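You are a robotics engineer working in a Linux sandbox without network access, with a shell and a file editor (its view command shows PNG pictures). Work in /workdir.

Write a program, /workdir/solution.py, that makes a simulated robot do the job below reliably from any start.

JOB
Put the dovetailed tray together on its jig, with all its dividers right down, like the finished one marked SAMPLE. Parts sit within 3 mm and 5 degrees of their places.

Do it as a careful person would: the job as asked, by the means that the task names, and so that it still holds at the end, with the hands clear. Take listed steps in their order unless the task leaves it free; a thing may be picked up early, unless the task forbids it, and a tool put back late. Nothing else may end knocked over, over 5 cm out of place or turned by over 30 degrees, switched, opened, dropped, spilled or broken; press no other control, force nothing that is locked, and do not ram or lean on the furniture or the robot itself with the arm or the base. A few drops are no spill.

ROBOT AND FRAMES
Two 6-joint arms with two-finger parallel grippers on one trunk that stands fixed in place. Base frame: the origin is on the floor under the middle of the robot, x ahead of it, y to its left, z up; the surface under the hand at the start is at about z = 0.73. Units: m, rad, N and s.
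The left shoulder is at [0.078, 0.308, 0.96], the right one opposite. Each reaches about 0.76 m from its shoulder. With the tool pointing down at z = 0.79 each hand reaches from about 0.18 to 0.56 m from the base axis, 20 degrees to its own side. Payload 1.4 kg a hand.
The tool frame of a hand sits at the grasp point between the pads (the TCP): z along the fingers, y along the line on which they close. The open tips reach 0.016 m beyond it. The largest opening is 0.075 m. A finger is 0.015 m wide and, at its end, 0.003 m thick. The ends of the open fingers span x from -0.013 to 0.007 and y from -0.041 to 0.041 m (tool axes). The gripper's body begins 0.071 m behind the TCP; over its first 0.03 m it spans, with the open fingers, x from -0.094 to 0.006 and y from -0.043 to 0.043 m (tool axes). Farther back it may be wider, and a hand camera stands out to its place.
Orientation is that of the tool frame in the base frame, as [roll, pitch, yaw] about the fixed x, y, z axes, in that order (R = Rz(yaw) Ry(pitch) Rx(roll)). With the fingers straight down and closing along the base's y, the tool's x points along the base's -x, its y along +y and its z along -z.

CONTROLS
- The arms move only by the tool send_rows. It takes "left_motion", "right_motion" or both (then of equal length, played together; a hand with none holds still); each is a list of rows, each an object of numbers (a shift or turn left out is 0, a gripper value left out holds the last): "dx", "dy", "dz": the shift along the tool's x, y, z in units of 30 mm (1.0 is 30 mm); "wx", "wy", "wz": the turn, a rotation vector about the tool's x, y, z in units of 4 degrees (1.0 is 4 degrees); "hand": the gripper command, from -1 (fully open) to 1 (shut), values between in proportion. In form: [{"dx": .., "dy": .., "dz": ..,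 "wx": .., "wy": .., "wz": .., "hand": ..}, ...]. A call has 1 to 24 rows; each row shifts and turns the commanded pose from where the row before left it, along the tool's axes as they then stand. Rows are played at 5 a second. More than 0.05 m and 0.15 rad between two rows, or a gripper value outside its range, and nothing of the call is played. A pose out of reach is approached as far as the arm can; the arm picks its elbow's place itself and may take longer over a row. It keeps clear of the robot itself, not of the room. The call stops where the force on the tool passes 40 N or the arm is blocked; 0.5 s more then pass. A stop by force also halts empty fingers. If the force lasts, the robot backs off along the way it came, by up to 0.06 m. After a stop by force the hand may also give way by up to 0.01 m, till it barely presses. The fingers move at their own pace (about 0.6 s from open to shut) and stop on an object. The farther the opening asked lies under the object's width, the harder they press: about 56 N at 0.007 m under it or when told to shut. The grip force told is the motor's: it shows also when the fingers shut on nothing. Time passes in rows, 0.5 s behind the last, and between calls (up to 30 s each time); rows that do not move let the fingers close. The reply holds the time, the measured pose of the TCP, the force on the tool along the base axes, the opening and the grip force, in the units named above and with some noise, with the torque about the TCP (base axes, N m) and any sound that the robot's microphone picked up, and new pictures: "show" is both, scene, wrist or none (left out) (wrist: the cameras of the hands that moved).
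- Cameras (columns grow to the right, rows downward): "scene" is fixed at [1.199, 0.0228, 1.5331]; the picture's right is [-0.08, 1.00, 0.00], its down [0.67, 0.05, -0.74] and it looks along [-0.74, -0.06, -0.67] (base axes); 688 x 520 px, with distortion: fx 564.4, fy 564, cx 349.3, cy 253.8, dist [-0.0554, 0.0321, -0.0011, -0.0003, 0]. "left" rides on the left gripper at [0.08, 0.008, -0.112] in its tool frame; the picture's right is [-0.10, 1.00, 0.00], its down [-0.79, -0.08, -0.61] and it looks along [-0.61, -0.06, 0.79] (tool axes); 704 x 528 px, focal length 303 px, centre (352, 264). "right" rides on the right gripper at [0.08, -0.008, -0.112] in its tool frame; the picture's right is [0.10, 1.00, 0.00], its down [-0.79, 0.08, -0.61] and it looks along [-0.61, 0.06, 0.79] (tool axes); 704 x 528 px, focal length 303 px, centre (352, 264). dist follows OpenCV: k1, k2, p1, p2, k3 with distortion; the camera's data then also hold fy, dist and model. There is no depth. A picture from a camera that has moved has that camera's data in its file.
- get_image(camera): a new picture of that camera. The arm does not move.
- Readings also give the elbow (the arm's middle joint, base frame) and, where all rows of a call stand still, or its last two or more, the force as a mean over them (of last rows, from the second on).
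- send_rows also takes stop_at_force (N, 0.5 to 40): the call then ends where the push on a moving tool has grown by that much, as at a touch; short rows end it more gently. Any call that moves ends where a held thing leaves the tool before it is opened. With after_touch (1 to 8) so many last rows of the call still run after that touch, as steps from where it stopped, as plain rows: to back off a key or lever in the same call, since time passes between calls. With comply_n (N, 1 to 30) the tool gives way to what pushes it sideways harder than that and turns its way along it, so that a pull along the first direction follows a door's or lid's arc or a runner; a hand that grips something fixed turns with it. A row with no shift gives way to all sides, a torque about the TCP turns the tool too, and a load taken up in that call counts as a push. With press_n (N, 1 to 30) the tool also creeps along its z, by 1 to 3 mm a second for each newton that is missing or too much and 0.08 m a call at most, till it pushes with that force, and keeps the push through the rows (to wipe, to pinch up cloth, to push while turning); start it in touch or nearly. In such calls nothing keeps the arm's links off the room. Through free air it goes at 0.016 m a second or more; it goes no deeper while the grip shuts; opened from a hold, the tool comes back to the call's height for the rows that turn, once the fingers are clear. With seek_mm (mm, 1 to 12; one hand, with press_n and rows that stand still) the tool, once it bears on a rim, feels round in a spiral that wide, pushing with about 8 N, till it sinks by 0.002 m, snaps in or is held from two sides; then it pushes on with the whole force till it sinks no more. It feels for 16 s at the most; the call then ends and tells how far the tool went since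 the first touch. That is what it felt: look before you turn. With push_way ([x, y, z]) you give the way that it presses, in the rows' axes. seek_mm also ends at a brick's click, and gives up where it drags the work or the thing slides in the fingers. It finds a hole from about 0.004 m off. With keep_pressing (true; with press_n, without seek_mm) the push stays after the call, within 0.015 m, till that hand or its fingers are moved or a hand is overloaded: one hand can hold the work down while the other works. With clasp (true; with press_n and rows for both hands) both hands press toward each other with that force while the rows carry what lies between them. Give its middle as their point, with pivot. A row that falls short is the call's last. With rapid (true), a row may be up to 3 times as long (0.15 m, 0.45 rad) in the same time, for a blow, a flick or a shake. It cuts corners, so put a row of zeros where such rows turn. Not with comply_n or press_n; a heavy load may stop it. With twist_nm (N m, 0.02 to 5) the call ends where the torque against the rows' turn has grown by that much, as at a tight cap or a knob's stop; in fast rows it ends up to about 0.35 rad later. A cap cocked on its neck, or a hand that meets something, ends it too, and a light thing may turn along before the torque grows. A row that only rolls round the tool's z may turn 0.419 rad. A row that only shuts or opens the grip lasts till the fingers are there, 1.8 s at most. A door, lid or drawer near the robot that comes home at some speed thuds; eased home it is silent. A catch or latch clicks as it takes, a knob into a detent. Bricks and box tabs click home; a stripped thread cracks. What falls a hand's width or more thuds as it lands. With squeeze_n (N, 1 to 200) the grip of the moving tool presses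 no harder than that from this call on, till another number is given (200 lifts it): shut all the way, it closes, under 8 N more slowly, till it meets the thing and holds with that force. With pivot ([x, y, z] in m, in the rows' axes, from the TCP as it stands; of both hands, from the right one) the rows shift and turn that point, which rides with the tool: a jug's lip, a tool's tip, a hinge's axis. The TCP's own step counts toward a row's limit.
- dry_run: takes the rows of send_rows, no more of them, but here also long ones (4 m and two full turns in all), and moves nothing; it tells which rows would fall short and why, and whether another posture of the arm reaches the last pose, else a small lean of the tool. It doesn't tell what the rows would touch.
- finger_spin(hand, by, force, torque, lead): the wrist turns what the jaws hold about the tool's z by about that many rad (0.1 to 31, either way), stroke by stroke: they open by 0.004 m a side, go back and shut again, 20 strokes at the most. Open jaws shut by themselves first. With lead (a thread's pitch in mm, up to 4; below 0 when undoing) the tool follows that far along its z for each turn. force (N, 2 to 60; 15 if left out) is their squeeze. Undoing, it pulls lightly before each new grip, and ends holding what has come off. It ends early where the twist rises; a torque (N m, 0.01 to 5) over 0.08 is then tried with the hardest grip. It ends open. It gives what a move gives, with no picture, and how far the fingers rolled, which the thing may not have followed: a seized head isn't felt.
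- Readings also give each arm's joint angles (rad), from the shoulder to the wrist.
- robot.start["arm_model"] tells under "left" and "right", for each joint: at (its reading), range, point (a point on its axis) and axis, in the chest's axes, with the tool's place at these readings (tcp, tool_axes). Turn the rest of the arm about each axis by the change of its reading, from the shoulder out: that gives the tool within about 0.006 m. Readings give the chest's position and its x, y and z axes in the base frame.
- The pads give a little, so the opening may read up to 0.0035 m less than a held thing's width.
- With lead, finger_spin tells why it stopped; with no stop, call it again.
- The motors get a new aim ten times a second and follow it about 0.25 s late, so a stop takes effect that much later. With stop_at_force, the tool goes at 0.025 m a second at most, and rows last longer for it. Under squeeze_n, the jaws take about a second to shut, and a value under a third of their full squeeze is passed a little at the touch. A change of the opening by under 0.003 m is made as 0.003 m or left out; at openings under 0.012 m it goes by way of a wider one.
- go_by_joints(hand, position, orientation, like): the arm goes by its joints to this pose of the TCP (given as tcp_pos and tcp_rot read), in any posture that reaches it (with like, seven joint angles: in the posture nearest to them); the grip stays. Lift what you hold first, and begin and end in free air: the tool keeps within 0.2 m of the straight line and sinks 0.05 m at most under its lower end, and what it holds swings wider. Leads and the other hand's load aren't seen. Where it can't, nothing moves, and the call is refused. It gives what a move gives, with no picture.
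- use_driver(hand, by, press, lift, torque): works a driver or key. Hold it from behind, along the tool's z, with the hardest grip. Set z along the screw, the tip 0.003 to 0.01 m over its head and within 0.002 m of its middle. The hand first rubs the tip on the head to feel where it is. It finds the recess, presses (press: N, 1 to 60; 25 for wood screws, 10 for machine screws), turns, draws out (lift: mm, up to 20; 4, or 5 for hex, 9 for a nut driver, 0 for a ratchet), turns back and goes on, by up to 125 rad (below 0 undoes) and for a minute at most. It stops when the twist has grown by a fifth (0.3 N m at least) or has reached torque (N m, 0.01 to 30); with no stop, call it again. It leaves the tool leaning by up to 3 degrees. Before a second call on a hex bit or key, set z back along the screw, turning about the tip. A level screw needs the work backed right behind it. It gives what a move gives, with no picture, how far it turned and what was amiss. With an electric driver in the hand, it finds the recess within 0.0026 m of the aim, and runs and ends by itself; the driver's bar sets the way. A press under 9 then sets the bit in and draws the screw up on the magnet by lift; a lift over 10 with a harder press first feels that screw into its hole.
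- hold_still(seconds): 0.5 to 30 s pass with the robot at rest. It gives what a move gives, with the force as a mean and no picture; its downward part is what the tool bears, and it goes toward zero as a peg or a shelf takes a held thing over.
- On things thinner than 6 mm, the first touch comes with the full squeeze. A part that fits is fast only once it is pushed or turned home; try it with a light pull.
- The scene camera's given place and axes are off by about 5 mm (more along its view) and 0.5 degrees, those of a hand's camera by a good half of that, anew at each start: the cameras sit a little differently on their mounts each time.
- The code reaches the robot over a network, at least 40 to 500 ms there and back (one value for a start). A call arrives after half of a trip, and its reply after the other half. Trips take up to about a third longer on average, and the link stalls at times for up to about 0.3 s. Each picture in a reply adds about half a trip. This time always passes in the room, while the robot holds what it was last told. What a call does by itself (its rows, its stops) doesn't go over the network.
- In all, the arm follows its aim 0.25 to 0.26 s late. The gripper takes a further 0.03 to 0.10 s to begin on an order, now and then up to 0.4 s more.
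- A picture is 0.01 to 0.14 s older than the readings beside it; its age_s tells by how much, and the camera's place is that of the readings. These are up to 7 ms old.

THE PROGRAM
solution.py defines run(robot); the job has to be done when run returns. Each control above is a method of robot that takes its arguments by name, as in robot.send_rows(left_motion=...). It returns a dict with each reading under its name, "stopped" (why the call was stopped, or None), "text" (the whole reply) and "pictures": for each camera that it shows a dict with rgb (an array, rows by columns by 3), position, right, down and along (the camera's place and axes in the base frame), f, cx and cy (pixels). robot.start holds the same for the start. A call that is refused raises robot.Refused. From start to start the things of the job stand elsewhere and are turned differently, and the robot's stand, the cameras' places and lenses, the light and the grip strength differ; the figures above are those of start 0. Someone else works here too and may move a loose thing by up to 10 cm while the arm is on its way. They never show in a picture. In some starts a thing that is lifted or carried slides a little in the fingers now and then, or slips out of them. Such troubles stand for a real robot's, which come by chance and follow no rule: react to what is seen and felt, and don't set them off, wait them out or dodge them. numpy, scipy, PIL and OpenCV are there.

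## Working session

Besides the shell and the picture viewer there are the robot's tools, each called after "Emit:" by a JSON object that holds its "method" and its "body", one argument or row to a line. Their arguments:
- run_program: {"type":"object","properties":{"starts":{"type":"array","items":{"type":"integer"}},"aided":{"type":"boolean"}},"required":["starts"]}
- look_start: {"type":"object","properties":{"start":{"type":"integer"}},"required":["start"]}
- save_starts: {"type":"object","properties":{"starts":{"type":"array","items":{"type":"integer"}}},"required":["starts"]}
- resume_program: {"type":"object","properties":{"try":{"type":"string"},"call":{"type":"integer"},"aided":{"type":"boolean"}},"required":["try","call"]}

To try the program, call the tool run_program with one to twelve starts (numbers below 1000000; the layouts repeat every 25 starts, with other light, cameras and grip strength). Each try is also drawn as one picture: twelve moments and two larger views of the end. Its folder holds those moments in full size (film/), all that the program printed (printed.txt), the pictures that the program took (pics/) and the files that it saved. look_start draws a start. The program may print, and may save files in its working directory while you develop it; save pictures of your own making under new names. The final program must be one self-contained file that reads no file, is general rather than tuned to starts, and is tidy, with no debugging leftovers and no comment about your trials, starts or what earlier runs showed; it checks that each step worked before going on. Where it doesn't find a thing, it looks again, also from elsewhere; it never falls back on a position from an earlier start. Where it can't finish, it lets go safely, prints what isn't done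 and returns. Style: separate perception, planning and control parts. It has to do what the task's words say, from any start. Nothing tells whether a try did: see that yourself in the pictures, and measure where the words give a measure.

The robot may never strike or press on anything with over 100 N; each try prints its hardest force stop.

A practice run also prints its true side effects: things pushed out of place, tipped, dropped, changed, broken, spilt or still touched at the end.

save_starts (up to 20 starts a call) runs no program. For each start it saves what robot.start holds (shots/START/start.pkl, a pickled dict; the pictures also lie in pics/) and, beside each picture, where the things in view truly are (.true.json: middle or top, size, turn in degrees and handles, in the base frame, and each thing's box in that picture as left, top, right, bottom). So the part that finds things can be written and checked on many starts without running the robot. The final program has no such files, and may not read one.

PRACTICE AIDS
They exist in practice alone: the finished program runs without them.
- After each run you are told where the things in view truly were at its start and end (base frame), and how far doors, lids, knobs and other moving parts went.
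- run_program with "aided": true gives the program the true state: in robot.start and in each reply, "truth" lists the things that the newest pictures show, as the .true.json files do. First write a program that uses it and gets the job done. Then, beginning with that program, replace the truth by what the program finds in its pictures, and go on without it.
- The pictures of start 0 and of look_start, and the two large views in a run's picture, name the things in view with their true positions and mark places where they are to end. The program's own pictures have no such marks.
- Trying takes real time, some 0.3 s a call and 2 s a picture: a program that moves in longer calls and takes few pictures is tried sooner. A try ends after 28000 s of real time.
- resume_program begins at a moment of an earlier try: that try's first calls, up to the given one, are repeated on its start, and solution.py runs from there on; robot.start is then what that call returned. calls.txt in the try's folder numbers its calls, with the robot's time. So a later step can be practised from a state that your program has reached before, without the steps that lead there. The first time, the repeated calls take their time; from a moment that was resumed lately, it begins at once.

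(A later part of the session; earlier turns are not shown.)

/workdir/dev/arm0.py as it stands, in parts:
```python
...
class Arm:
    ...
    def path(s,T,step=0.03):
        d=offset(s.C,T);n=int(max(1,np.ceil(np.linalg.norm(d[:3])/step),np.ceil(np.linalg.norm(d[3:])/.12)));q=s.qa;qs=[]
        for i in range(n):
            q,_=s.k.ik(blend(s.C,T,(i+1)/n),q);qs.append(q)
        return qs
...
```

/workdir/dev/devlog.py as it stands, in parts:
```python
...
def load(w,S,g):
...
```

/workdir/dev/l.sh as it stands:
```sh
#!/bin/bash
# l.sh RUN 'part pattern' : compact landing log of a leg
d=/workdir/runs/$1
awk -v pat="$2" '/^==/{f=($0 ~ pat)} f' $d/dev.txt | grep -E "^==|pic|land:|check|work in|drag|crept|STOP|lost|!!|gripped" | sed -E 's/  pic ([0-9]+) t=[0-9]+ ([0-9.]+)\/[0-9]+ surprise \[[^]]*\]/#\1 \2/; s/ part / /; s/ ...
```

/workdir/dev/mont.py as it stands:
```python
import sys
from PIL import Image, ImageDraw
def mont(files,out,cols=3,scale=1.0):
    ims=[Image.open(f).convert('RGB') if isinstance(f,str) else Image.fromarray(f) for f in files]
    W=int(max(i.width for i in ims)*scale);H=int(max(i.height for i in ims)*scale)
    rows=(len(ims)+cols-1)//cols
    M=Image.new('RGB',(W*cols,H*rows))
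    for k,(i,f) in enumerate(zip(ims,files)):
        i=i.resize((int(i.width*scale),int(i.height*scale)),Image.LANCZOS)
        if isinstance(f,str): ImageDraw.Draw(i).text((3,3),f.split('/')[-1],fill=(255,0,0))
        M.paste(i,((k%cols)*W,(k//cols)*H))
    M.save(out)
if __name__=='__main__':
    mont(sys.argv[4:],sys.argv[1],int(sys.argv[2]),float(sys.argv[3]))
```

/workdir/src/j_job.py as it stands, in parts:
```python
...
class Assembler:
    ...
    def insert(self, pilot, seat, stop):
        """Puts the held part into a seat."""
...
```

```bash
cd /workdir && sed -n '33,56p;496,650p' runs/016_start121/dev.txt | grep -vE "^    (err|step)" | cut -c1-175 | sed -E 's/ mid \[.*//; s/surprise \[[^]]*\]//'
```

```text
  gripped 13.4 50.5
STOPPED 0 11 stopped in row 7 (left hand): the held thing left the tool; the commanded pose is now the measured one
  !! trouble stopped in row 7 (left hand): the held thing left the tool; the commanded pose is now the measured one
  follow left n=1 miss [0 -0 0 -0 0 0] F [-0.9, 0.6, -0.5]
  follow left n=14 miss [0 -7 10 -8 -3 -6] F [6.1, 1.8, 1.6]
  find jig 0.74 [0.5366 0.0562 0.7501] -0.0039
  follow right n=11 miss [1 -1 2 5 -3 1] F [-7.2, -2.1, -0.9]
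  pic 10 t=65 0.84/1192 
    survey end 0.83/57
    survey end 0.89/98
    survey short divider 0.93/62
    survey short divider 0.91/62
    survey short divider 0.94/64
    survey short divider 0.87/47
  follow right n=11 miss [2 4 -6 4 4 4] F [6.1, -1.8, -0.1]
  follow left n=8 miss [-1 9 -9 0 0 1] F [-7.2, 0.5, -0.1]
  pic 11 t=71 0.78/972 
    survey side 0.35/85
  follow left n=4 miss [0 -5 8 -5 -0 2] F [-9.5, -1.2, -0.9]
    review -0.3/0.30 other 12.6/0.35 [12.2 -16.2 -27.8 -17.6 9.3 1.7]
  pic 12 t=73 0.80/1155  part 0.30/254 [1.1 0.3 4.0 2.3 0.9 0.1] ERR [0.6 -0.3 60.6 0.1 0.2 0.0]
    seek 151.2/0.91 [-5.0 53.3 -53.5 2.6 0.6 0.0]
  pic 13 t=73 0.90/1062  part 0.90/242 [0.0 0.2 -0.3 0.0 0.0 0.0] ERR [-0.3 0.2 0.5 0.0 0.3 0.0]
    survey side 0.95/103
== right end right cost 0.3 grasp [-38.9 0.0 34.3 0.0 166.0 0.0] lean 0 short 0.0
  follow right n=36 miss [-0 -0 7 -2 4 2] F [1.7, 3.8, -1.9]
  pic 109 t=464 0.84/644 
    aligned [0.2 0.4 0.2 -0.0 0.2 -0.0]
  follow right n=11 miss [1 5 -10 10 4 -1] F [0.7, 1.4, 2.4]
  pic 110 t=467 0.84/640 
    aligned [0.0 -0.4 -0.1 -0.2 0.2 -0.1]
  gripped 13.2 50.5
  follow right n=13 miss [-1 -3 7 -6 -2 -2] F [3.4, 1.6, -3.6]
    crept
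    review 70.6/0.89 other 69.9/0.88 [-0.2 -0.0 0.4 -0.0 -0.1 -0.0]
  pic 111 t=476 0.90/628  part 0.88/108 [0.1 0.2 0.4 0.3 -0.0 0.1] ERR [0.3 0.1 -0.3 -0.5 0.2 0.0]
STOPPED 0 22 stopped in row 10 (right hand): the held thing left the tool; the commanded pose is now the measured one
  !! trouble stopped in row 10 (right hand): the held thing left the tool; the commanded pose is now the measured one
  follow right n=1 miss [0 0 0 -0 0 0] F [0.9, 1.1, 0.0]
  follow right n=18 miss [-2 -1 -1 1 -1 -2] F [7.0, -1.8, 0.3]
  find jig 0.73 [0.5366 0.057  0.75  ] -0.0032
  follow right n=11 miss [2 0 -3 6 -4 -3] F [-8.0, -2.4, -1.1]
  pic 112 t=496 0.78/1259 
    survey end 0.91/95
    survey short divider 0.90/63
    survey short divider 0.93/67
    survey short divider 0.93/66
    survey short divider 0.94/48
  follow right n=11 miss [-2 -4 4 -4 -1 -5] F [6.3, -1.5, 0.2]
  follow left n=16 miss [-4 -0 5 -3 -6 -11] F [-8.6, 5.0, -1.1]
  pic 113 t=504 0.65/1190 
    survey side 0.82/129
    survey side 0.66/183
    survey end 0.13/171
  follow left n=6 miss [-4 3 -5 6 2 -2] F [7.3, -4.7, -0.2]
    review -15.4/0.19 other 1.7/0.31 [-10.6 13.4 26.0 -20.7 -10.5 6.4]
  pic 114 t=507 0.60/899  part 0.20/149 [-1.5 -1.1 -0.0 1.9 -0.1 1.0] ERR [78.7 -5.6 117.8 -17.4 3.1 0.0]
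    seek 86.5/0.94 [-78.4 6.9 -118.1 0.6 -3.6 18.4]
  pic 115 t=507 0.77/918  part 0.94/132 [-0.2 -0.0 -0.1 -0.0 -0.0 -0.0] ERR [0.2 -0.0 -0.5 0.1 1.3 0.0]
  follow left n=12 miss [2 -3 4 -2 8 6] F [6.8, -1.1, 0.0]
  pic 116 t=521 0.77/975 
    survey long divider 0.85/49
    survey long divider 0.79/65
CHECKPOINT 2 t=520.7 real=967
== right end right cost 2.0 grasp [-38.8 0.0 37.9 0.0 159.0 0.0] lean 0 short 0.0
  follow left n=8 miss [-1 -7 5 3 -4 2] F [3.0, 0.8, -0.1]
  follow right n=16 miss [6 1 -2 3 6 3] F [-6.9, -2.9, -0.2]
  pic 117 t=528 0.80/868 
    aligned [-0.2 0.0 0.1 0.4 0.1 -0.2]
  follow right n=11 miss [1 -6 8 -8 0 -2] F [-0.2, 1.5, 3.3]
  pic 118 t=532 0.73/737 
    aligned [-0.4 -0.4 -0.0 0.5 -0.0 -0.3]
  gripped 13.2 51.2
  follow right n=13 miss [-0 6 -3 -7 -1 -1] F [-0.2, 0.5, -4.3]
    review 84.6/0.83 other 85.3/0.84 [0.0 -0.0 0.0 -0.0 -0.1 -0.0]
  pic 119 t=538 0.80/798  part 0.83/145 [0.1 0.2 -0.0 0.4 -0.1 -0.0] ERR [0.0 -0.4 -0.1 0.2 0.4 0.0]
  follow right n=18 miss [-6 -2 -0 -9 -6 -1] F [-10.0, -7.4, -2.5]
    review 92.1/0.91 other 92.2/0.91 [-0.2 -0.0 0.1 -0.0 0.1 0.0]
  pic 120 t=543 0.84/1452  part 0.90/148 [-0.1 0.3 0.1 0.4 0.1 -0.0] ERR [0.0 0.4 -0.4 -0.2 0.6 1.0]
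  follow right n=3 miss [-1 -1 -8 4 2 3] F [1.5, -0.2, 2.4]
  pic 121 t=546 0.86/1427  part 0.92/92 [-0.0 0.3 -0.0 0.4 0.2 0.0] ERR [0.5 0.0 -0.1 -0.2 0.4 0.0]
  land: lat [2.4 0.7 0.3] h [9.6 10.3] roll 0.2 b 0.0
  pic 122 t=548 0.87/1434  part 0.91/74 [-0.1 0.2 -0.0 0.3 0.2 -0.0] ERR [0.3 -0.0 -0.6 -0.1 0.2 0.0]
  land: lat [1.1 1.5 1.4] h [6.6 6.3] roll 0.2 b 0.0
  follow right n=4 miss [0 -5 -0 0 0 -0] F [-10.1, -6.2, 0.4]
  pic 123 t=550 0.85/1440  part 0.91/92 [-0.1 0.3 -0.0 0.4 0.1 0.0] ERR [0.8 0.2 -0.2 -0.0 0.9 1.0]
  land: lat [-0.7 0.5 0.6] h [-0.2 -2.2] roll -0.2 b 0.0
    work in -1.0 0
  pic 124 t=553 0.84/1442  part 0.91/93 [-0.1 0.3 -0.0 0.4 0.1 0.0] ERR [0.8 0.2 -0.2 -0.0 0.9 1.0]
  land: lat [-0.7 0.5 0.5] h [-0.2 -2.2] roll -0.2 b 0.1
    drag 1 bearing -1.0 wedged False
  pic 125 t=556 0.84/1431  part 0.92/93 [-0.1 0.3 -0.0 0.4 0.2 -0.0] ERR [0.2 0.0 -0.1 -0.1 0.8 1.0]
  land: lat [-0.5 0.3 0.3] h [-0.2 -2.0] roll -0.2 b 0.1
    work in 0.0 1
  pic 126 t=558 0.85/1444  part 0.90/92 [-0.0 0.3 -0.0 0.3 0.2 0.0] ERR [0.8 -0.0 -0.2 -0.1 0.9 1.0]
  land: lat [-0.7 0.3 0.3] h [-0.1 -2.3] roll -0.2 b 0.3
    drag 3 bearing -1.0 wedged False
  pic 127 t=561 0.84/1360  part 0.93/93 [-0.1 0.3 -0.1 0.4 0.2 -0.0] ERR [1.0 -0.0 -0.6 -0.3 0.7 1.0]
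  land: lat [1.8 -0.1 -0.6] h [-3.2 -4.0] roll -0.7 b 0.1
  follow right n=10 miss [1 -53 -36 41 10 -14] F [0.5, 0.7, 16.6]
  pic 128 t=564 0.72/1296  part 0.52/90 [-0.2 0.1 -0.0 0.1 0.0 -0.1] ERR [4.9 0.2 6.3 -0.0 3.3 10.0]
  land: lat [13.3 -0.0 0.6] h [-13.2 -5.5] roll 0.2 b 0.1
  !! landing again
  follow right n=4 miss [1 13 11 -28 5 0] F [-2.8, -1.3, -7.7]
  follow right n=2 miss [-1 3 13 -64 23 -12] F [-1.6, -3.8, -8.0]
    review 9.9/0.37 other 72.7/0.89 [-11.2 -0.2 -5.5 -0.0 14.6 -0.1]
  !! moved [-11.6 -0.2 -5.7 0.0 14.6 -0.2]
  pic 129 t=569 0.68/1311  part 0.88/120 [0.0 -0.1 -0.0 0.0 -0.0 -0.2] ERR [0.2 0.5 0.3 -0.3 11.9 12.0]
  land: lat [3.7 0.5 0.6] h [11.8 -16.4] roll -0.1 b 0.0
  !! landing again
  follow right n=5 miss [0 16 11 -20 0 1] F [-0.8, -1.2, -8.3]
  follow right n=6 miss [-2 12 -5 23 -6 7] F [8.4, 5.2, -1.6]
    review 62.2/0.80 other 61.3/0.79 [-0.4 0.0 -0.2 -0.0 0.2 0.0]
  pic 130 t=575 0.72/1262  part 0.80/122 [-0.2 -0.2 -0.1 0.1 0.1 -0.2] ERR [-0.4 -0.3 0.3 -0.3 1.9 2.0]
  land: lat [-5.8 -0.2 -1.0] h [1.5 -2.9] roll -0.3 b 0.0
  !! landing again
  follow right n=2 miss [-0 -4 5 -12 0 -1] F [-0.5, 0.2, -5.2]
  follow right n=1 miss [1 2 -2 -4 2 -6] F [4.1, 3.2, 0.3]
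    review 69.0/0.84 other 69.3/0.84 [-0.1 0.0 -0.2 -0.0 0.2 0.0]
  pic 131 t=579 0.78/1161  part 0.83/125 [-0.1 -0.2 -0.1 0.1 0.1 -0.2] ERR [0.1 -0.2 -0.4 0.2 0.3 1.0]
  land: lat [1.6 0.3 1.2] h [8.3 8.9] roll -0.2 b 0.0
  pic 132 t=581 0.79/1158  part 0.83/69 [0.1 0.0 -0.1 0.0 0.0 -0.0] ERR [0.3 0.3 0.1 0.0 0.4 0.0]
  land: lat [1.8 1.1 1.4] h [7.7 8.6] roll 0.0 b 0.0
  follow right n=4 miss [0 -3 0 -2 0 0] F [-4.0, -4.0, 2.3]
  pic 133 t=584 0.76/1207  part 0.84/66 [-0.1 -0.0 -0.1 0.0 0.1 -0.1] ERR [0.2 -0.2 0.4 -0.0 0.9 1.0]
  land: lat [-0.4 -0.6 -0.3] h [-1.9 -3.4] roll -0.6 b 0.0
    work in -1.0 0
  pic 134 t=586 0.68/1184  part 0.87/56 [0.1 -0.0 0.1 0.0 -0.1 -0.1] ERR [0.3 -0.1 -0.2 0.2 1.7 2.0]
  land: lat [-4.7 -0.6 0.1] h [-7.3 -11.0] roll -0.6 b 0.0
  !! landing again
  follow right n=4 miss [-0 1 -4 -1 1 0] F [-0.5, -1.1, -4.6]
  follow right n=1 miss [1 -1 -5 0 1 1] F [6.7, 6.2, -0.8]
    crept
    review 66.1/0.81 other 66.8/0.82 [-0.1 0.0 -0.1 -0.0 0.1 0.0]
  pic 135 t=592 0.79/1132  part 0.82/124 [-0.0 -0.1 -0.1 0.1 0.1 -0.2] ERR [0.2 0.0 0.3 -0.4 0.6 1.0]
  land: lat [2.9 1.8 0.7] h [9.6 11.0] roll 0.2 b 0.0
  pic 136 t=594 0.80/1134  part 0.84/68 [0.1 0.0 -0.1 0.0 0.0 -0.0] ERR [-0.2 0.7 0.4 0.2 0.5 1.0]
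  land: lat [2.4 1.7 2.1] h [8.9 10.0] roll 0.0 b 0.0
  follow right n=4 miss [0 -0 1 -0 0 -0] F [-3.6, -3.1, 1.6]
  pic 137 t=596 0.78/1209  part 0.87/65 [-0.0 -0.0 -0.1 0.1 0.1 -0.1] ERR [0.0 -0.2 0.6 0.2 1.2 1.0]
  land: lat [-0.6 -0.7 -0.2] h [-3.4 -5.4] roll -0.8 b 0.0
  follow right n=9 miss [1 1 -7 15 2 2] F [1.3, -0.6, 7.1]
  pic 138 t=599 0.77/1101  part 0.69/14 [-0.1 -0.0 -0.1 0.1 -0.2 -0.1] ERR [0.2 0.3 -0.0 -0.1 0.4 0.0]
  land: lat [-0.2 -0.4 -0.7] h [-48.0 -48.1] roll -0.4 b 0.0
  follow right n=6 miss [0 -2 6 -4 1 1] F [1.3, -0.6, -4.4]
    review 59.3/0.88 other 57.5/0.90 [-0.3 -0.1 -0.1 -0.1 0.0 -0.1]
  pic 139 t=605 0.79/1341  part 0.87/99 [0.0 -0.3 -0.0 0.4 0.0 -0.1] ERR [0.5 0.4 -0.0 -0.2 0.4 0.0]
  check [0.0 -0.5 -0.0 0.4 0.0 -0.1]
  !! press
  follow right n=5 miss [3 -6 16 -7 2 -4] F [-9.8, -5.7, -0.3]
  pic 140 t=607 0.78/1268 
    aligned [0.4 0.2 -0.0 -0.2 0.1 -0.1]
  follow right n=2 miss [1 12 -0 4 -1 -1] F [2.0, 0.5, 2.8]
  pic 141 t=609 0.77/1285 
  pic 142 t=612 0.78/1260 
    aligned [0.4 -0.1 0.2 -0.2 0.0 0.1]
  follow right n=2 miss [3 1 2 21 2 1] F [-5.0, -3.4, 8.3]
  follow right n=4 miss [-0 -3 -1 6 1 0] F [0.2, -0.6, -5.0]
    review 71.8/0.90 other 72.3/0.90 [0.1 -0.1 -0.4 -0.1 0.1 -0.1]
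  pic 143 t=618 0.78/1332  part 0.89/117 [-0.0 -0.3 -0.0 0.3 0.0 -0.1] ERR [0.5 0.5 -0.0 -0.2 0.3 0.0]
  check [-0.0 -0.5 -0.0 0.3 0.0 -0.1]
```

```bash
cd /workdir && python dev/v.py 016_start121 3 0.9 123 127 128 133 134 135
```

```text
(no output)
```

View /workdir/pics/a.png

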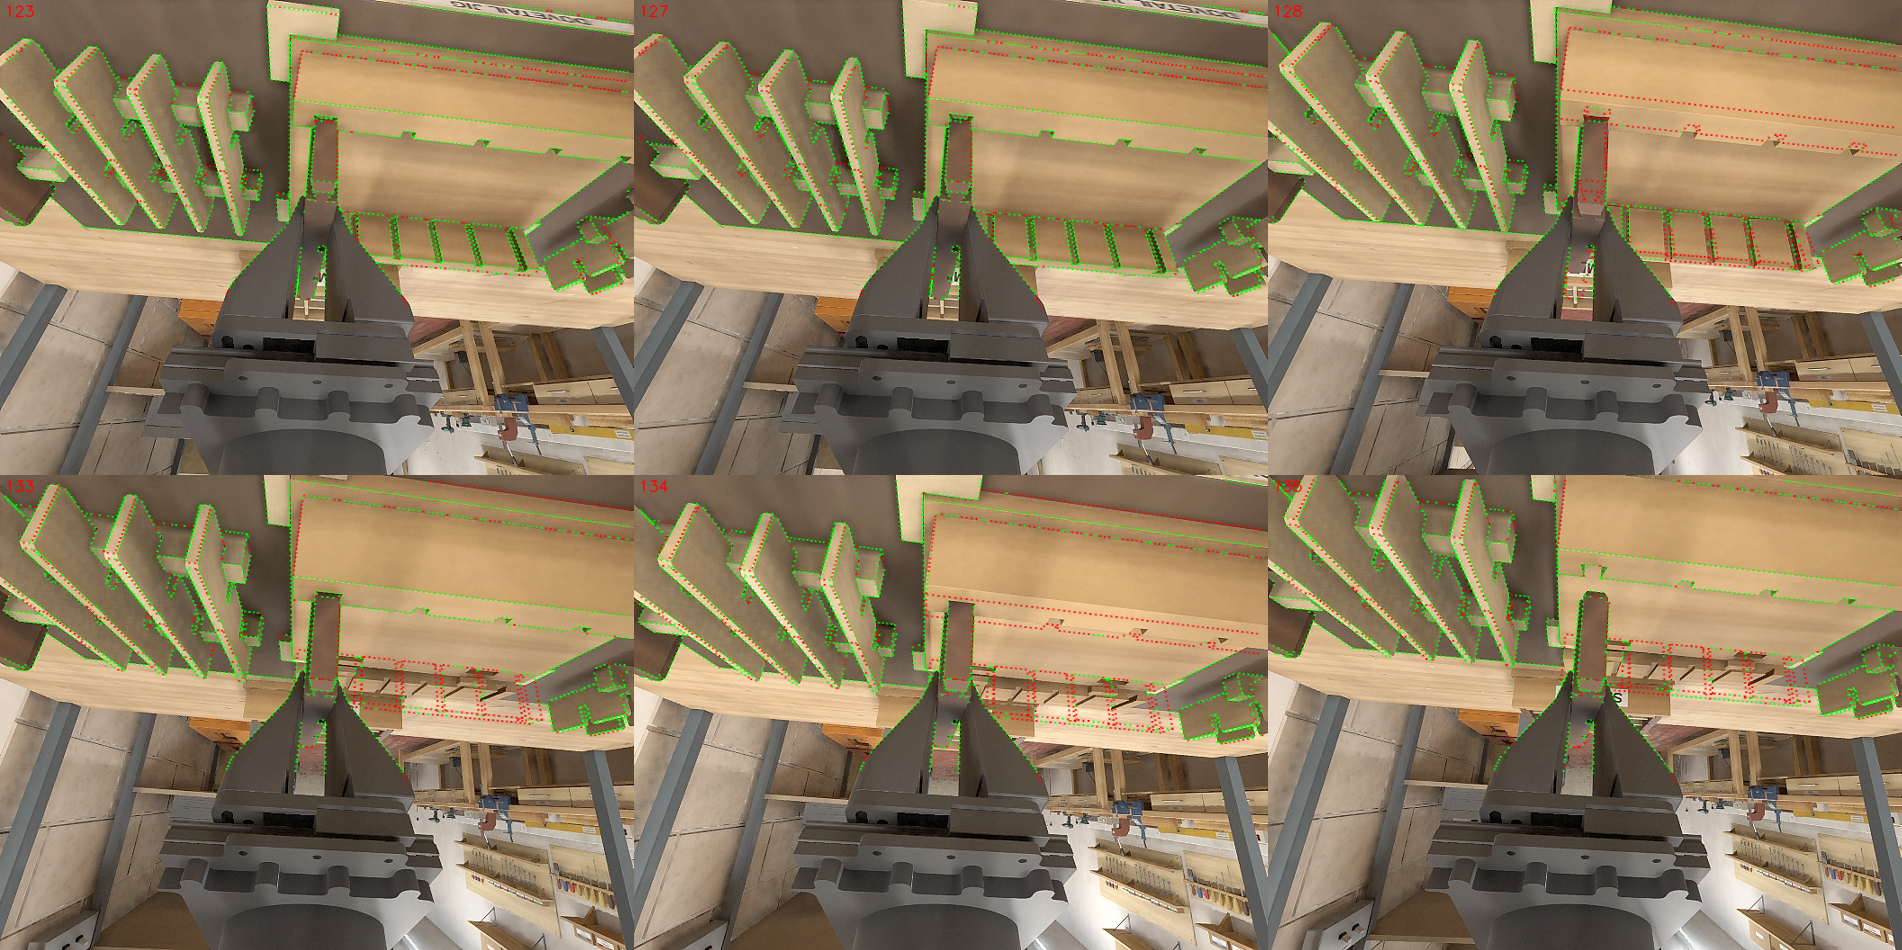

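```bash
cd /workdir && cat > dev/tr.py <<'E'
"""tr.py RUN name n1 n2 : truth of parts"""
import sys,pickle
sys.path.insert(0,'/workdir/dev')
run,name,a,b=sys.argv[1:5]
for n in range(int(a),int(b)+1):
    D=pickle.load(open(f'/workdir/runs/{run}/dbg/{n:03d}.pkl','rb'))
    if 'truth' not in D: continue
    print(n,' | '.join(f"{t['name'][-7:]} {[round((c-j)*1000,1) for c,j in zip(t['centre'],D['jig'].tolist())]} y{t['yaw']:.1f} t{t.get('tilt',0):.0f}" for t in D['truth'] if any(k in t['name'] for k in name.split(','))))
E
python dev/tr.py 016_start121 side,end 119 139
```

```text
119 ay side [71.0, 1.0, 32.0] y90.0 t0 | ay side [-72.0, 1.0, 32.0] y-90.0 t0 | ray end [-117.0, -113.0, 105.0] y177.0 t0 | ray end [0.0, -361.0, 34.0] y-90.0 t0
120 ay side [71.0, 1.0, 32.0] y90.0 t0 | ay side [-72.0, 1.0, 32.0] y-90.0 t0 | ray end [3.0, -104.0, 108.0] y90.0 t1 | ray end [0.0, -361.0, 34.0] y-90.0 t0
121 ay side [71.0, 1.0, 32.0] y90.0 t0 | ay side [-72.0, 1.0, 32.0] y-90.0 t0 | ray end [1.0, -103.0, 94.0] y90.0 t0 | ray end [0.0, -361.0, 34.0] y-90.0 t0
122 ay side [71.0, 1.0, 32.0] y90.0 t0 | ay side [-72.0, 1.0, 32.0] y-90.0 t0 | ray end [0.0, -102.0, 91.0] y90.0 t0 | ray end [0.0, -361.0, 34.0] y-90.0 t0
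123 ay side [71.0, 1.0, 32.0] y90.0 t0 | ay side [-72.0, 1.0, 32.0] y-90.0 t0 | ray end [-2.0, -103.0, 83.0] y90.0 t1 | ray end [0.0, -361.0, 34.0] y-90.0 t0
124 ay side [71.0, 1.0, 32.0] y90.0 t0 | ay side [-72.0, 1.0, 32.0] y-90.0 t0 | ray end [-2.0, -103.0, 83.0] y90.0 t1 | ray end [0.0, -361.0, 34.0] y-90.0 t0
125 ay side [71.0, 1.0, 32.0] y90.0 t0 | ay side [-71.0, 1.0, 32.0] y-90.0 t1 | ray end [-1.0, -103.0, 83.0] y90.0 t1 | ray end [0.0, -361.0, 34.0] y-90.0 t0
126 ay side [71.0, 1.0, 32.0] y90.0 t0 | ay side [-72.0, 1.0, 32.0] y-90.0 t0 | ray end [-2.0, -103.0, 83.0] y90.0 t1 | ray end [0.0, -361.0, 34.0] y-90.0 t0
127 ay side [71.0, 0.0, 32.0] y90.0 t2 | ay side [-71.0, 0.0, 32.0] y-90.0 t0 | ray end [1.0, -104.0, 81.0] y90.0 t1 | ray end [0.0, -361.0, 34.0] y-90.0 t0
128 ay side [74.0, 0.0, 33.0] y90.0 t8 | ay side [-70.0, 0.0, 32.0] y-90.0 t4 | ray end [7.0, -104.0, 68.0] y90.0 t10 | ray end [0.0, -361.0, 34.0] y-90.0 t0
129 ay side [74.0, 0.0, 45.0] y90.0 t9 | ay side [-73.0, 0.0, 34.0] y-90.0 t4 | ray end [7.0, -104.0, 81.0] y90.0 t12 | ray end [0.0, -361.0, 34.0] y-90.0 t0
130 ay side [63.0, -1.0, 42.0] y90.0 t6 | ay side [-71.0, 0.0, 32.0] y-90.0 t0 | ray end [-5.0, -104.0, 83.0] y90.0 t2 | ray end [0.0, -361.0, 34.0] y-90.0 t0
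131 ay side [112.0, -1.0, 12.0] y94.0 t96 | ay side [-71.0, 0.0, 32.0] y-90.0 t0 | ray end [1.0, -103.0, 93.0] y90.0 t1 | ray end [0.0, -361.0, 34.0] y-90.0 t0
132 ay side [112.0, -1.0, 12.0] y94.0 t96 | ay side [-71.0, 0.0, 32.0] y-90.0 t0 | ray end [1.0, -103.0, 92.0] y90.0 t0 | ray end [0.0, -361.0, 34.0] y-90.0 t0
133 ay side [112.0, -1.0, 12.0] y94.0 t96 | ay side [-71.0, 0.0, 32.0] y-90.0 t1 | ray end [-1.0, -104.0, 81.0] y90.0 t1 | ray end [0.0, -361.0, 34.0] y-90.0 t0
134 ay side [112.0, -1.0, 12.0] y94.0 t96 | ay side [-74.0, -1.0, 33.0] y-90.0 t6 | ray end [-5.0, -104.0, 75.0] y90.0 t2 | ray end [0.0, -361.0, 34.0] y-90.0 t0
135 ay side [112.0, -1.0, 12.0] y94.0 t96 | ay side [-71.0, -1.0, 32.0] y-90.0 t0 | ray end [2.0, -103.0, 94.0] y90.0 t1 | ray end [0.0, -361.0, 34.0] y-90.0 t0
136 ay side [112.0, -1.0, 12.0] y94.0 t96 | ay side [-71.0, -1.0, 32.0] y-90.0 t0 | ray end [2.0, -103.0, 93.0] y90.0 t1 | ray end [0.0, -361.0, 34.0] y-90.0 t0
137 ay side [112.0, -1.0, 12.0] y94.0 t96 | ay side [-72.0, -1.0, 32.0] y-90.0 t1 | ray end [-1.0, -104.0, 79.0] y90.0 t1 | ray end [0.0, -361.0, 34.0] y-90.0 t0
138 ay side [112.0, -1.0, 12.0] y94.0 t96 | ay side [-71.0, -1.0, 32.0] y-90.0 t0 | ray end [-1.0, -105.0, 36.0] y90.0 t0 | ray end [0.0, -361.0, 34.0] y-90.0 t0
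139 ay side [112.0, -1.0, 12.0] y94.0 t96 | ay side [-71.0, -1.0, 32.0] y-90.0 t0 | ray end [-1.0, -105.0, 36.0] y90.0 t0 | ray end [0.0, -361.0, 34.0] y-90.0 t0
```

```bash
cd /workdir && bash dev/l.sh 016_start126 'put back' | cut -c1-150 | awk '/^==/{n=0} n++<26' | head -120
```

```text
== put back left cost [30 290 10 0 0 0]
#38 0.93 0.87/275 [-0.1 0.2 0 0.3 0.1 0.1] ERR [-0.2 0.4 -0.4 -0 1.3 1.0]
#39 0.91 0.86/157 [0 0.2 -0.1 0.4 0 0.1] ERR [0.2 -0.1 0.3 -0.3 0.5 0]  L [2.4 0.2 -0.6] h [11.9 13.1] r -0.2 b 0
#40 0.90 0.84/168 [0 0.2 -0 0.4 0 0.1] ERR [-0.4 0.5 -0.4 0 0.4 1.0]  L [2.7 -0.8 -0.7] h [6.4 7.1] r -0.4 b 0
#41 0.87 0.91/157 [-0 0.2 -0 0.3 0 0.1] ERR [-0.1 0.4 0.3 0 1.1 1.0]  L [-1.7 0.3 0.4] h [-3.0 -6.0] r -0.1 b 0
    work in 0 0
#42 0.86 0.90/161 [-0 0.1 -0 0.3 -0 0.1] ERR [0.4 0.5 -0.1 -0.2 2.5 3.0]  L [-7.8 0.7 0.2] h [-8.5 -15.4] r -0.1 b 0
  !! landing again
#43 0.90 0.88/246 [-0.1 0.1 -0.1 0.3 0 0.1] ERR [-0.2 0.4 -0.3 0.2 0.5 1.0]  L [-0.5 1.1 1.7] h [5.7 4.2] r 0 b 0
#44 0.88 0.80/164 [-0 0.1 -0 0.3 -0 0.1] ERR [-0.2 0.5 -0.3 0 0.5 1.0]  L [1.8 -0.7 -0.6] h [5.9 5.9] r -0.5 b 0
#45 0.88 0.86/157 [-0 0.2 0 0.3 -0.1 0.1] ERR [0 -0 0.3 0 0.7 1.0]  L [-0.2 -0.2 -0.2] h [1.3 -0.3] r -0.3 b 0
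    work in 1.0 0
#46 0.88 0.85/156 [-0.1 0.1 0 0.2 -0.1 0.1] ERR [0 -0 0.3 -0 0.7 1.0]  L [-0.3 -0.2 -0.2] h [1.3 -0.3] r -0.4 b 0
    drag 1 bearing 1.0 wedged False
#47 0.88 0.84/156 [-0.1 0.1 0 0.2 -0.1 0.1] ERR [0.1 0.1 0.3 -0.3 0.6 1.0]  L [-0.2 0.5 -0.4] h [1.4 -0.3] r -0.2 b -0.6
    work in 1.0 1
#48 0.89 0.86/153 [-0 0.1 0 0.2 -0.1 0.1] ERR [0.1 0.1 0.3 -0.3 0.6 1.0]  L [-0.2 0.5 -0.4] h [1.4 -0.3] r -0.2 b -0.6
    drag 1 bearing 1.0 wedged False
#49 0.87 0.83/158 [-0 0.1 0 0.2 -0.1 0.1] ERR [-0.1 0.5 -0.1 0.1 0.6 1.0]  L [4.0 -0.9 -0.6] h [-0.2 0.5] r -0.5 b 0.6
    drag 0 bearing 0 wedged False
#50 0.87 0.84/159 [-0 0.1 -0 0.2 -0.1 0.1] ERR [0 0.5 -0.1 0.1 0.5 1.0]  L [4.1 -0.9 -0.5] h [-0.1 0.3] r -0.5 b 0.6
    drag 1 bearing 0 wedged True
#51 0.87 0.84/159 [-0 0.1 -0 0.2 -0.1 0] ERR [0.1 0.5 -0.1 0.1 0.5 1.0]  L [4.2 -0.9 -0.6] h [-0.1 0.3] r -0.5 b 0.6
    drag 2 bearing 0 wedged False
#52 0.87 0.83/158 [-0 0.1 -0 0.2 -0.1 0] ERR [0 0.6 -0.1 0.1 0.5 1.0]  L [4.1 -0.9 -0.5] h [-0.1 0.3] r -0.5 b 0.6
    drag 3 bearing 0 wedged True
== put back right cost [0 -316.0 10 0 0 180]
#131 0.86 0.82/176 [0.1 0 0.1 -0.1 -0 -0.1] ERR [-0.4 -0.1 -0.2 0.2 0.8 1.0]
#132 0.80 0.67/124 [0.3 0.1 0.1 -0 0 -0.1] ERR [0.4 -0.4 -0.1 -0.1 0.7 1.0]  L [-1.9 1.9 1.7] h [9.7 8.4] r 0.4 b 0
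#133 0.80 0.65/122 [0.3 0.1 0 0 0 -0.1] ERR [0.1 0.5 -0.1 0 0.5 1.0]  L [-2.1 0.5 0.6] h [7.7 6.5] r 0.1 b 0
#134 0.77 0.72/122 [0.3 0 0.2 -0.1 -0 -0.1] ERR [-0.2 -0.1 0.2 0 0.5 0]  L [1.0 -0.2 -0.1] h [-2.2 -0.9] r -0.2 b 0
    drag 0 bearing 0 wedged False
#135 0.78 0.69/123 [0.2 0.1 0.2 -0.1 -0 -0.1] ERR [-0.3 0.2 0.1 0 0.3 0]  L [-0.2 0.1 0.2] h [-2.0 -1.3] r -0.1 b -0
    work in 0 0
#136 0.77 0.71/120 [0.1 0 0.1 -0.2 0 -0.2] ERR [-0.1 -0.1 0.5 -0.4 2.5 2.0]  L [13.9 0.4 -0.5] h [-14.3 -8.3] r 0 b -0
  !! landing again
#137 0.78 0.74/173 [0.2 -0 0.1 -0.1 0 -0.1] ERR [0.4 -0.2 0.6 0.1 0.3 0]  L [-0.7 -0.2 -0] h [10.1 9.6] r 0.2 b -0
#138 0.80 0.68/119 [0.3 0 0.1 -0.1 0 -0.1] ERR [0.2 0 -0.2 0.1 0.6 1.0]  L [-3.1 0 0.2] h [8.7 7.3] r 0.2 b -0
#139 0.77 0.71/125 [0.2 0 0.2 -0.1 0 -0.1] ERR [-0.3 -0.2 0.4 0 0.8 1.0]  L [1.0 -0.2 -0.1] h [-4.3 -2.5] r 0.1 b -0
    work in 0 0
#140 0.77 0.67/121 [-0.1 -0 0.1 -0.2 0.3 -0.1] ERR [-0.6 -0.1 0.2 -0.3 2.4 2.0]  L [10.4 0.3 -0.4] h [-14.4 -8.7] r 0.1 b -0
  !! landing again
#141 0.78 0.74/174 [0.1 -0 0.1 -0.2 0.2 -0.1] ERR [0.1 -0.2 0.3 0.1 0.3 1.0]  L [-1.0 -0.3 -0.1] h [9.9 9.1] r 0.1 b -0
#142 0.80 0.73/125 [0.3 0 0.2 -0.2 0.2 -0.1] ERR [-0.3 0.1 -0.3 -0.1 0.5 1.0]  L [-1.4 1.4 1.1] h [7.2 6.6] r 0.4 b -0
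#143 0.77 0.72/124 [0.2 0 0.2 -0.1 0.2 -0.1] ERR [0.5 0.3 -0 -0.1 0.8 1.0]  L [1.9 0.5 0.3] h [-2.7 -0.9] r 0.2 b -0
    drag 0 bearing 1.0 wedged False
#144 0.79 0.72/125 [0.2 0 0.2 -0.2 0.2 -0.1] ERR [-0.3 -0.1 -0 0 0.3 0]  L [-0.2 -0.2 -0.1] h [-2.2 -1.4] r 0 b -0
    work in 1.0 0
#145 0.76 0.73/122 [-0.1 -0 0.1 -0.3 0.3 -0.1] ERR [0.1 -0.2 -0.3 -0.1 1.9 2.0]  L [8.9 -0.1 -0.3] h [-14.4 -9.8] r 0.1 b -0
  !! landing again
#146 0.79 0.75/177 [0.2 -0 0.2 -0.1 0.2 -0.1] ERR [-0.2 0.1 0.4 0.1 0.3 0]  L [2.9 -1.0 -0.8] h [5.2 6.0] r 0 b -0
#147 0.81 0.69/126 [0.2 0 0.2 -0.2 0.2 -0.1] ERR [-0.3 -0.3 0.4 0 1.1 1.0]  L [-3.8 0.9 0.9] h [8.9 6.3] r 0.4 b -0
== put back right cost [30 200 10 0 0 0]
#182 0.93 0.84/157 [0.4 -0.1 -0.4 0 0.1 -0] ERR [-0.5 -0.3 1.4 0.2 2.5 3.0]
#183 0.85 0.62/22 [-0 -0.1 0.1 -0.1 0 0] ERR [0.2 0.6 0.8 -0.2 1.0 1.0]  L [-0.9 -5.5 -6.1] h [2.5 1.5] r -1.0 b 0
#184 0.86 0.49/23 [-0 -0.1 0 -0 0 -0] ERR [0.1 -0 0.6 0.1 0.5 1.0]  L [1.1 1.0 1.3] h [8.7 8.9] r 0.5 b 0
#185 0.84 0.60/23 [-0 -0 0 -0 -0 -0] ERR [-0.6 0.1 1.4 0.1 0.3 1.0]  L [-0.7 -1.1 -0.6] h [3.1 2.1] r 0.1 b 0
#186 0.84 0.67/25 [-0 -0.1 0.1 -0 0 -0] ERR [-0.6 0.1 1.2 -0.1 0.6 1.0]  L [0.4 0.5 0] h [3.7 3.2] r 0.5 b 0
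#187 0.80 0.57/25 [0 -0.1 0.1 -0.1 0.1 0] ERR [-0.6 0.7 1.0 -0 0.6 0]  L [-0.8 -0.2 -0.3] h [-2.7 -4.8] r 0.2 b 0
    work in 0 0
#188 0.81 0.67/27 [-0 -0.1 0 -0.1 -0 0.1] ERR [-0.4 -0.1 0.7 0.6 2.3 1.0]  L [-8.2 -1.1 1.0] h [-8.1 -16.0] r 0.1 b 0
  !! landing again
    crept
#189 0.84 0.79/133 [-0 -0.1 -0 -0 -0.1 0] ERR [-0 0.6 1.0 -0.2 0.4 1.0]  L [-0.1 -2.1 -2.9] h [2.6 1.8] r -0.3 b 0
    crept
#190 0.85 0.55/21 [-0 -0.1 0 -0 -0 -0] ERR [-0.7 0.6 1.2 -0.1 1.4 2.0]  L [4.5 5.1 5.0] h [11.3 13.4] r 1.2 b 0
#191 0.86 0.52/23 [-0 -0.1 0 -0.1 -0 -0] ERR [-0.4 0.6 1.2 -0.1 0.3 1.0]  L [0.5 0.7 0.6] h [9.9 9.0] r 0.2 b 0
#192 0.85 0.51/23 [-0 -0.1 0 -0.1 -0 -0] ERR [-0 0.2 0.8 -0 0.9 2.0]  L [3.1 3.5 3.4] h [9.5 10.5] r 0.8 b 0
#193 0.84 0.58/25 [-0.1 -0.1 -0.1 -0.1 -0 0] ERR [0.2 0.3 0 -0 0.3 1.0]  L [2.2 2.4 2.3] h [1.3 1.1] r 0.3 b 0
    drag 0 bearing 0 wedged False
#194 0.84 0.58/25 [-0.1 -0.1 -0.2 -0.1 -0 0] ERR [0.2 0.2 -0.1 0 0.3 1.0]  L [2.2 2.3 2.3] h [1.2 1.0] r 0.3 b 0
    drag 1 bearing 0 wedged True
#195 0.84 0.56/23 [-0 0 -0.1 -0 -0.1 -0] ERR [-0.5 0.2 0 -0 0.7 1.0]  L [-0.7 -0.9 -1.0] h [2.3 0.2] r -0.3 b 0
    drag 0 bearing 1.0 wedged False
#196 0.84 0.59/25 [-0 -0.1 -0.1 -0 -0.1 0] ERR [-0.3 0.6 0.4 -0 0.5 1.0]  L [2.7 2.8 2.7] h [3.5 3.8] r 0.5 b 0
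    drag 0 bearing 0 wedged False
#197 0.83 0.56/24 [-0 0 -0.1 -0 -0.1 0] ERR [-0.7 0.8 0.6 -0 0.4 1.0]  L [0.1 -0.2 -0.3] h [0.5 -0.9] r -0.1 b 0
    work in 0 0
== put back right cost [-165.0 0 -20 0 0 60]
#228 0.81 0.81/95 [0.1 0.2 0.3 -0.1 -0.3 0.1] ERR [-0.4 -0 -0.8 -0 0.4 1.0]
#229 0.78 0.61/34 [-0 0.1 0 -0.1 -0.2 0] ERR [-0.1 -0.1 -1.1 0.1 0.7 0]  L [-1.7 0.1 0.4] h [8.1 5.8] r 0.1 b 0
#230 0.79 0.48/35 [-0.1 0.1 0 -0.1 -0.1 0] ERR [0.3 -0.2 -1.0 0.3 0.7 1.0]  L [2.9 -1.2 -0.1] h [6.7 5.3] r 0.6 b 0
#231 0.71 0.42/34 [-0 0 0 -0.1 -0.1 -0] ERR [-0.6 0.2 -0.9 0.2 1.6 1.0]  L [0.7 1.4 1.9] h [0.9 -2.7] r 1.3 b 0
#232 0.79 0.58/144 [0.5 0 -0 0.2 0 0.1] ERR [-0.1 -0.2 -0.1 0.3 0.2 0]
  check [0.5 -0.1 -0 0.2 0 0.1]
#233 0.74
#234 0.79
#235 0.86
== put back right cost [0 -168.0 10 0 0 0]
#284 0.85 0.81/137 [0.1 -0.1 0.1 -0.2 0 -0.1] ERR [0.6 -0.3 0.3 0.2 0.1 0]
#285 0.81 0.65/75 [0.1 -0 -0 -0.2 -0.1 -0.1] ERR [0.4 -0 -0.2 0 0.4 0]  L [0.5 1.0 1.0] h [7.6 8.4] r 0.1 b 0
#286 0.80 0.66/75 [0.1 -0.1 -0 -0.2 -0.1 -0.1] ERR [0.6 0.3 -0.4 -0.1 0.5 0]  L [1.8 0.4 0.2] h [5.2 6.4] r -0.1 b 0
#287 0.80 0.65/72 [0.1 -0 0 -0.2 -0.1 -0] ERR [-0.2 0.2 0.2 -0 0.5 1.0]  L [-1.3 0.1 0.1] h [-1.1 -2.2] r -0.1 b 0
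    drag 0 bearing -1.0 wedged False
#288 0.79 0.66/71 [0.1 -0 0 -0.2 -0.1 -0] ERR [0.1 0.2 -0.1 0 0.6 1.0]  L [-1.1 0.1 0.2] h [-3.3 -4.5] r -0.1 b 0
#289 0.78 0.70/69 [-0.1 -0 0.2 -0.2 -0 -0] ERR [-0.1 -0 0.5 0.1 0.8 1.0]  L [-4.4 -0.1 0] h [-12.4 -14.2] r -0.2 b 0
  !! landing again
#290 0.82 0.79/123 [-0.1 -0 0.2 -0.1 0 -0.1] ERR [0 0.3 -0.2 -0.1 0.4 0]  L [-3.1 -0.6 -0.8] h [7.4 6.6] r -0.1 b 0
#291 0.80 0.65/75 [-0.1 -0.1 0.1 -0.2 0 -0.1] ERR [0.4 0.3 -0.4 -0 0.8 1.0]  L [2.7 0.4 0.3] h [5.9 7.7] r 0.2 b 0
#292 0.80 0.66/71 [-0.1 -0 0.1 -0.2 0 -0] ERR [-0.2 0.1 -0.4 0 0.6 0]  L [-1.4 0.1 0.2] h [-3.6 -4.8] r 0.1 b 0
#293 0.78 0.68/68 [0 0 0 -0.1 -0.2 -0] ERR [0.3 -0.3 0.3 0.1 0.8 0]  L [-5.0 -0.4 -0.3] h [-12.5 -14.4] r -0 b 0
  !! landing again
#294 0.82 0.77/129 [0 -0 0 -0.1 -0.2 -0.1] ERR [0.1 -0 0.5 -0 0.1 0]  L [-0.9 0 -0] h [7.5 7.8] r 0.1 b 0
#295 0.80 0.62/75 [0 -0.1 0 -0.2 -0.1 -0.1] ERR [0 0.2 -0.3 -0 0.8 1.0]  L [2.3 0.3 0.2] h [7.0 8.7] r 0.1 b 0
#296 0.78 0.65/70 [0 -0 -0 -0.1 -0.1 -0] ERR [0.1 -0 -0 0 0.5 0]  L [-2.0 -0 -0] h [-1.2 -2.4] r 0 b 0
    drag 0 bearing -1.0 wedged False
#297 0.80 0.66/71 [0 -0 -0 -0.1 -0.1 -0] ERR [-0.1 0.1 -0.3 0 0.2 0]  L [-0.2 0.1 0.1] h [-2.9 -3.3] r 0.1 b 0
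    work in 0 0
#298 0.81 0.71/71 [0 -0 0 -0.1 -0.2 -0] ERR [-0.3 0.6 0.2 0.1 2.7 2.0]  L [-14.3 -0.5 -0.3] h [-8.5 -14.6] r -0 b 0
  !! landing again
#299 0.82 0.77/126 [0 -0 0.1 -0.1 -0.2 -0.1] ERR [-0.1 0.5 -0.5 -0.1 0.3 0]  L [-0.2 -0.4 -0.6] h [9.0 8.4] r -0.1 b 0
#300 0.81 0.61/72 [0 -0.1 -0 -0.1 -0.2 -0.1] ERR [-0.1 -0.4 0.7 -0.1 0.1 0]  L [1.9 -0.3 -0.5] h [5.9 5.9] r -0.1 b 0
#301 0.79 0.61/74 [0.1 -0 -0.1 -0.1 -0.2 -0] ERR [-0.2 -0.3 -0.2 -0 1.4 1.0]  L [-2.7 -0.4 -0.4] h [-3.3 -6.6] r -0.1 b 0
#302 0.79 0.65/69 [-0.1 -0 0.1 -0.1 -0.1 0] ERR [-0.1 -0.1 0.1 0.1 1.2 0]  L [-3.5 -0.3 -0] h [-12.4 -15.0] r -0.1 b 0
== put back right cost [0 -204.0 10 0 0 0]
#319 0.80 0.77/147 [0.1 -0 0.1 -0.1 -0.3 0] ERR [-0.1 0.2 0.3 0 0.3 2.0]
#320 0.82 0.61/70 [-0.1 -0.1 0.1 -0.1 -0.1 -0] ERR [-0.2 0.3 0.3 -0.3 0.4 1.0]  L [-2.3 -0.4 -1.1] h [8.9 8.0] r -0.1 b 0
#321 0.81 0.58/76 [-0.1 -0 0 -0.1 -0 -0] ERR [0.1 0.5 0.1 -0.1 0.8 2.0]  L [3.4 0.8 0.5] h [7.5 9.1] r 0.3 b 0
#322 0.79 0.58/70 [-0.1 0 0.1 -0.1 -0.1 0] ERR [-0.6 0.2 -0.1 -0.1 0.9 1.0]  L [-1.9 0.4 0.1] h [-3.9 -5.9] r 0.2 b 0
#323 0.78 0.65/72 [-0.1 0 0.1 -0.2 -0 0] ERR [-0.5 0.1 -0.3 -0.1 1.6 0]  L [-7.1 0.3 -0] h [-12.2 -15.9] r -0 b 0
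```

```bash
cd /workdir && sed -n '140,176p' runs/016_start121/dev.txt | cut -c1-150 | sed -E 's/ mid \[.*//; s/surprise \[[^]]*\]//'; ls dev; tail -5 runs/016_start121/calls.txt | cut -c1-300
```

```text
  follow left n=7 miss [1 -9 20 -16 1 1] F [0.2, 0.2, -3.9]
    review 111.5/0.67 other 114.9/0.69 [-0.1 -0.1 0.3 -0.2 0.0 -0.0]
  pic 34 t=160 0.76/535  part 0.68/297 [0.1 -0.2 0.0 0.2 0.0 -0.0] ERR [0.3 0.5 0.0 0.1 0.2 0.0]
  check [0.1 -0.3 0.0 0.2 0.0 -0.0]
  !! press
  follow left n=6 miss [2 -5 18 -5 8 1] F [-8.9, 2.1, 0.4]
  pic 35 t=164 0.81/500 
    err [-1.2 6.9 0.7 -0.2 -0.1 -0.0]
    step [-19.8 5.6 -49.6 -76.5 -6.6 19.0] got [-22.5 30.7 -117.3 -76.2 -10.0 15.4] urge [0 0 0 0 0 0]
    err [-0.9 0.4 -1.1 2.7 0.7 -0.0]
    step [7.0 21.1 6.5 -4.1 -8.5 9.8] got [7.6 51.0 16.1 7.3 -6.5 14.4] urge [0 0 0 -4 0 0]
    err [-1.3 2.3 1.7 1.3 0.5 -0.5]
    step [0.0 -18.9 -18.4 -9.7 -7.9 2.9] got [0.0 -21.7 -14.9 -6.8 -7.7 1.6] urge [0 0 0 0 0 0]
    err [-0.8 1.3 0.3 2.0 0.8 -0.3]
    step [0.0 0.0 0.0 -6.7 -3.5 3.0] got [0.0 21.7 22.3 -2.4 -2.7 3.2] urge [0 0 0 0 0 0]
    crept
  pic 36 t=170 0.80/445 
    err [-1.2 2.1 2.0 1.2 0.6 -0.5]
    step [0.0 -24.7 -19.9 0.0 -4.2 0.0] got [0.0 -8.6 -2.6 3.9 -1.6 0.0] urge [0 0 0 0 0 0]
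    err [-1.1 2.0 1.6 1.3 0.6 -0.5]
    step [0.0 -17.8 -15.7 -5.1 -3.0 0.0] got [0.0 -19.6 -26.6 0.0 -2.6 -0.5] urge [0 0 0 -4 0 0]
    err [-0.5 0.9 0.1 2.1 0.9 -0.3]
    step [0.0 4.3 0.0 0.0 0.0 1.1] got [0.0 18.7 15.0 12.0 0.0 0.6] urge [0 0 0 0 0 0]
    err [-1.0 2.1 1.3 1.3 0.7 -0.5]
    step [0.0 -13.3 -14.9 -9.0 0.0 1.1] got [0.0 2.3 -2.1 0.4 0.0 0.0] urge [0 -5 0 -4 0 2]
  pic 37 t=175 0.80/446 
    err [-1.1 2.3 1.4 1.2 0.7 -0.6]
    step [0.0 -15.1 -17.0 -11.3 0.0 0.0] got [0.0 -27.3 41.4 -27.2 0.0 0.0] urge [0 0 -6 0 0 0]
    err [-0.9 2.0 1.1 1.4 0.7 -0.5]
    step [0.0 -9.4 -14.6 -8.7 0.0 1.2] got [0.0 -6.1 -27.1 -5.2 0.0 0.0] urge [0 0 0 0 0 2]
    err [-0.6 0.9 0.1 2.1 0.9 -0.3]
    step [0.0 2.7 0.0 0.0 -1.0 0.0] got [0.0 0.9 42.0 -6.5 -0.6 -0.3] urge [0 0 0 0 0 0]
    err [-0.9 1.9 1.1 1.5 0.7 -0.5]
    step [0.0 -10.5 -14.7 -6.5 0.0 1.3] got [0.0 -45.5 42.2 -41.5 0.0 0.7] urge [0 0 -6 0 0 0]
    aligned [-0.5 0.9 -0.0 2.3 0.9 -0.3]
  !! trouble the hand doesn't get to the part
  follow left n=2 miss [0 0 19 2 -0 0] F [-3.7, 0.7, -0.2]
__pycache__
arm0.py
ba0.py
cad0.py
creep.py
crops.py
devlog.py
f1.py
f2.py
f3.py
f4.py
f5.py
f6.py
f7.py
f8.py
f9.py
fallback_015.py
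faults.txt
fing.py
fit0.py
fit1.py
k1.py
k2.py
k3.py
k4.py
kin0.py
l.sh
mont.py
names.py
o.sh
p0.json
rp.py
s.sh
show.py
stops.py
sup.py
t1.py
t2.py
t_jig.py
t_seek.py
tr.py
v.py
vis0.py
zoom.py
1170 1573.2 s send_rows
1171 1575.2 s send_rows
1172 1576.8 s send_rows
1173 1577.7 s go_by_joints
1174 1578.5 s go_by_joints
```

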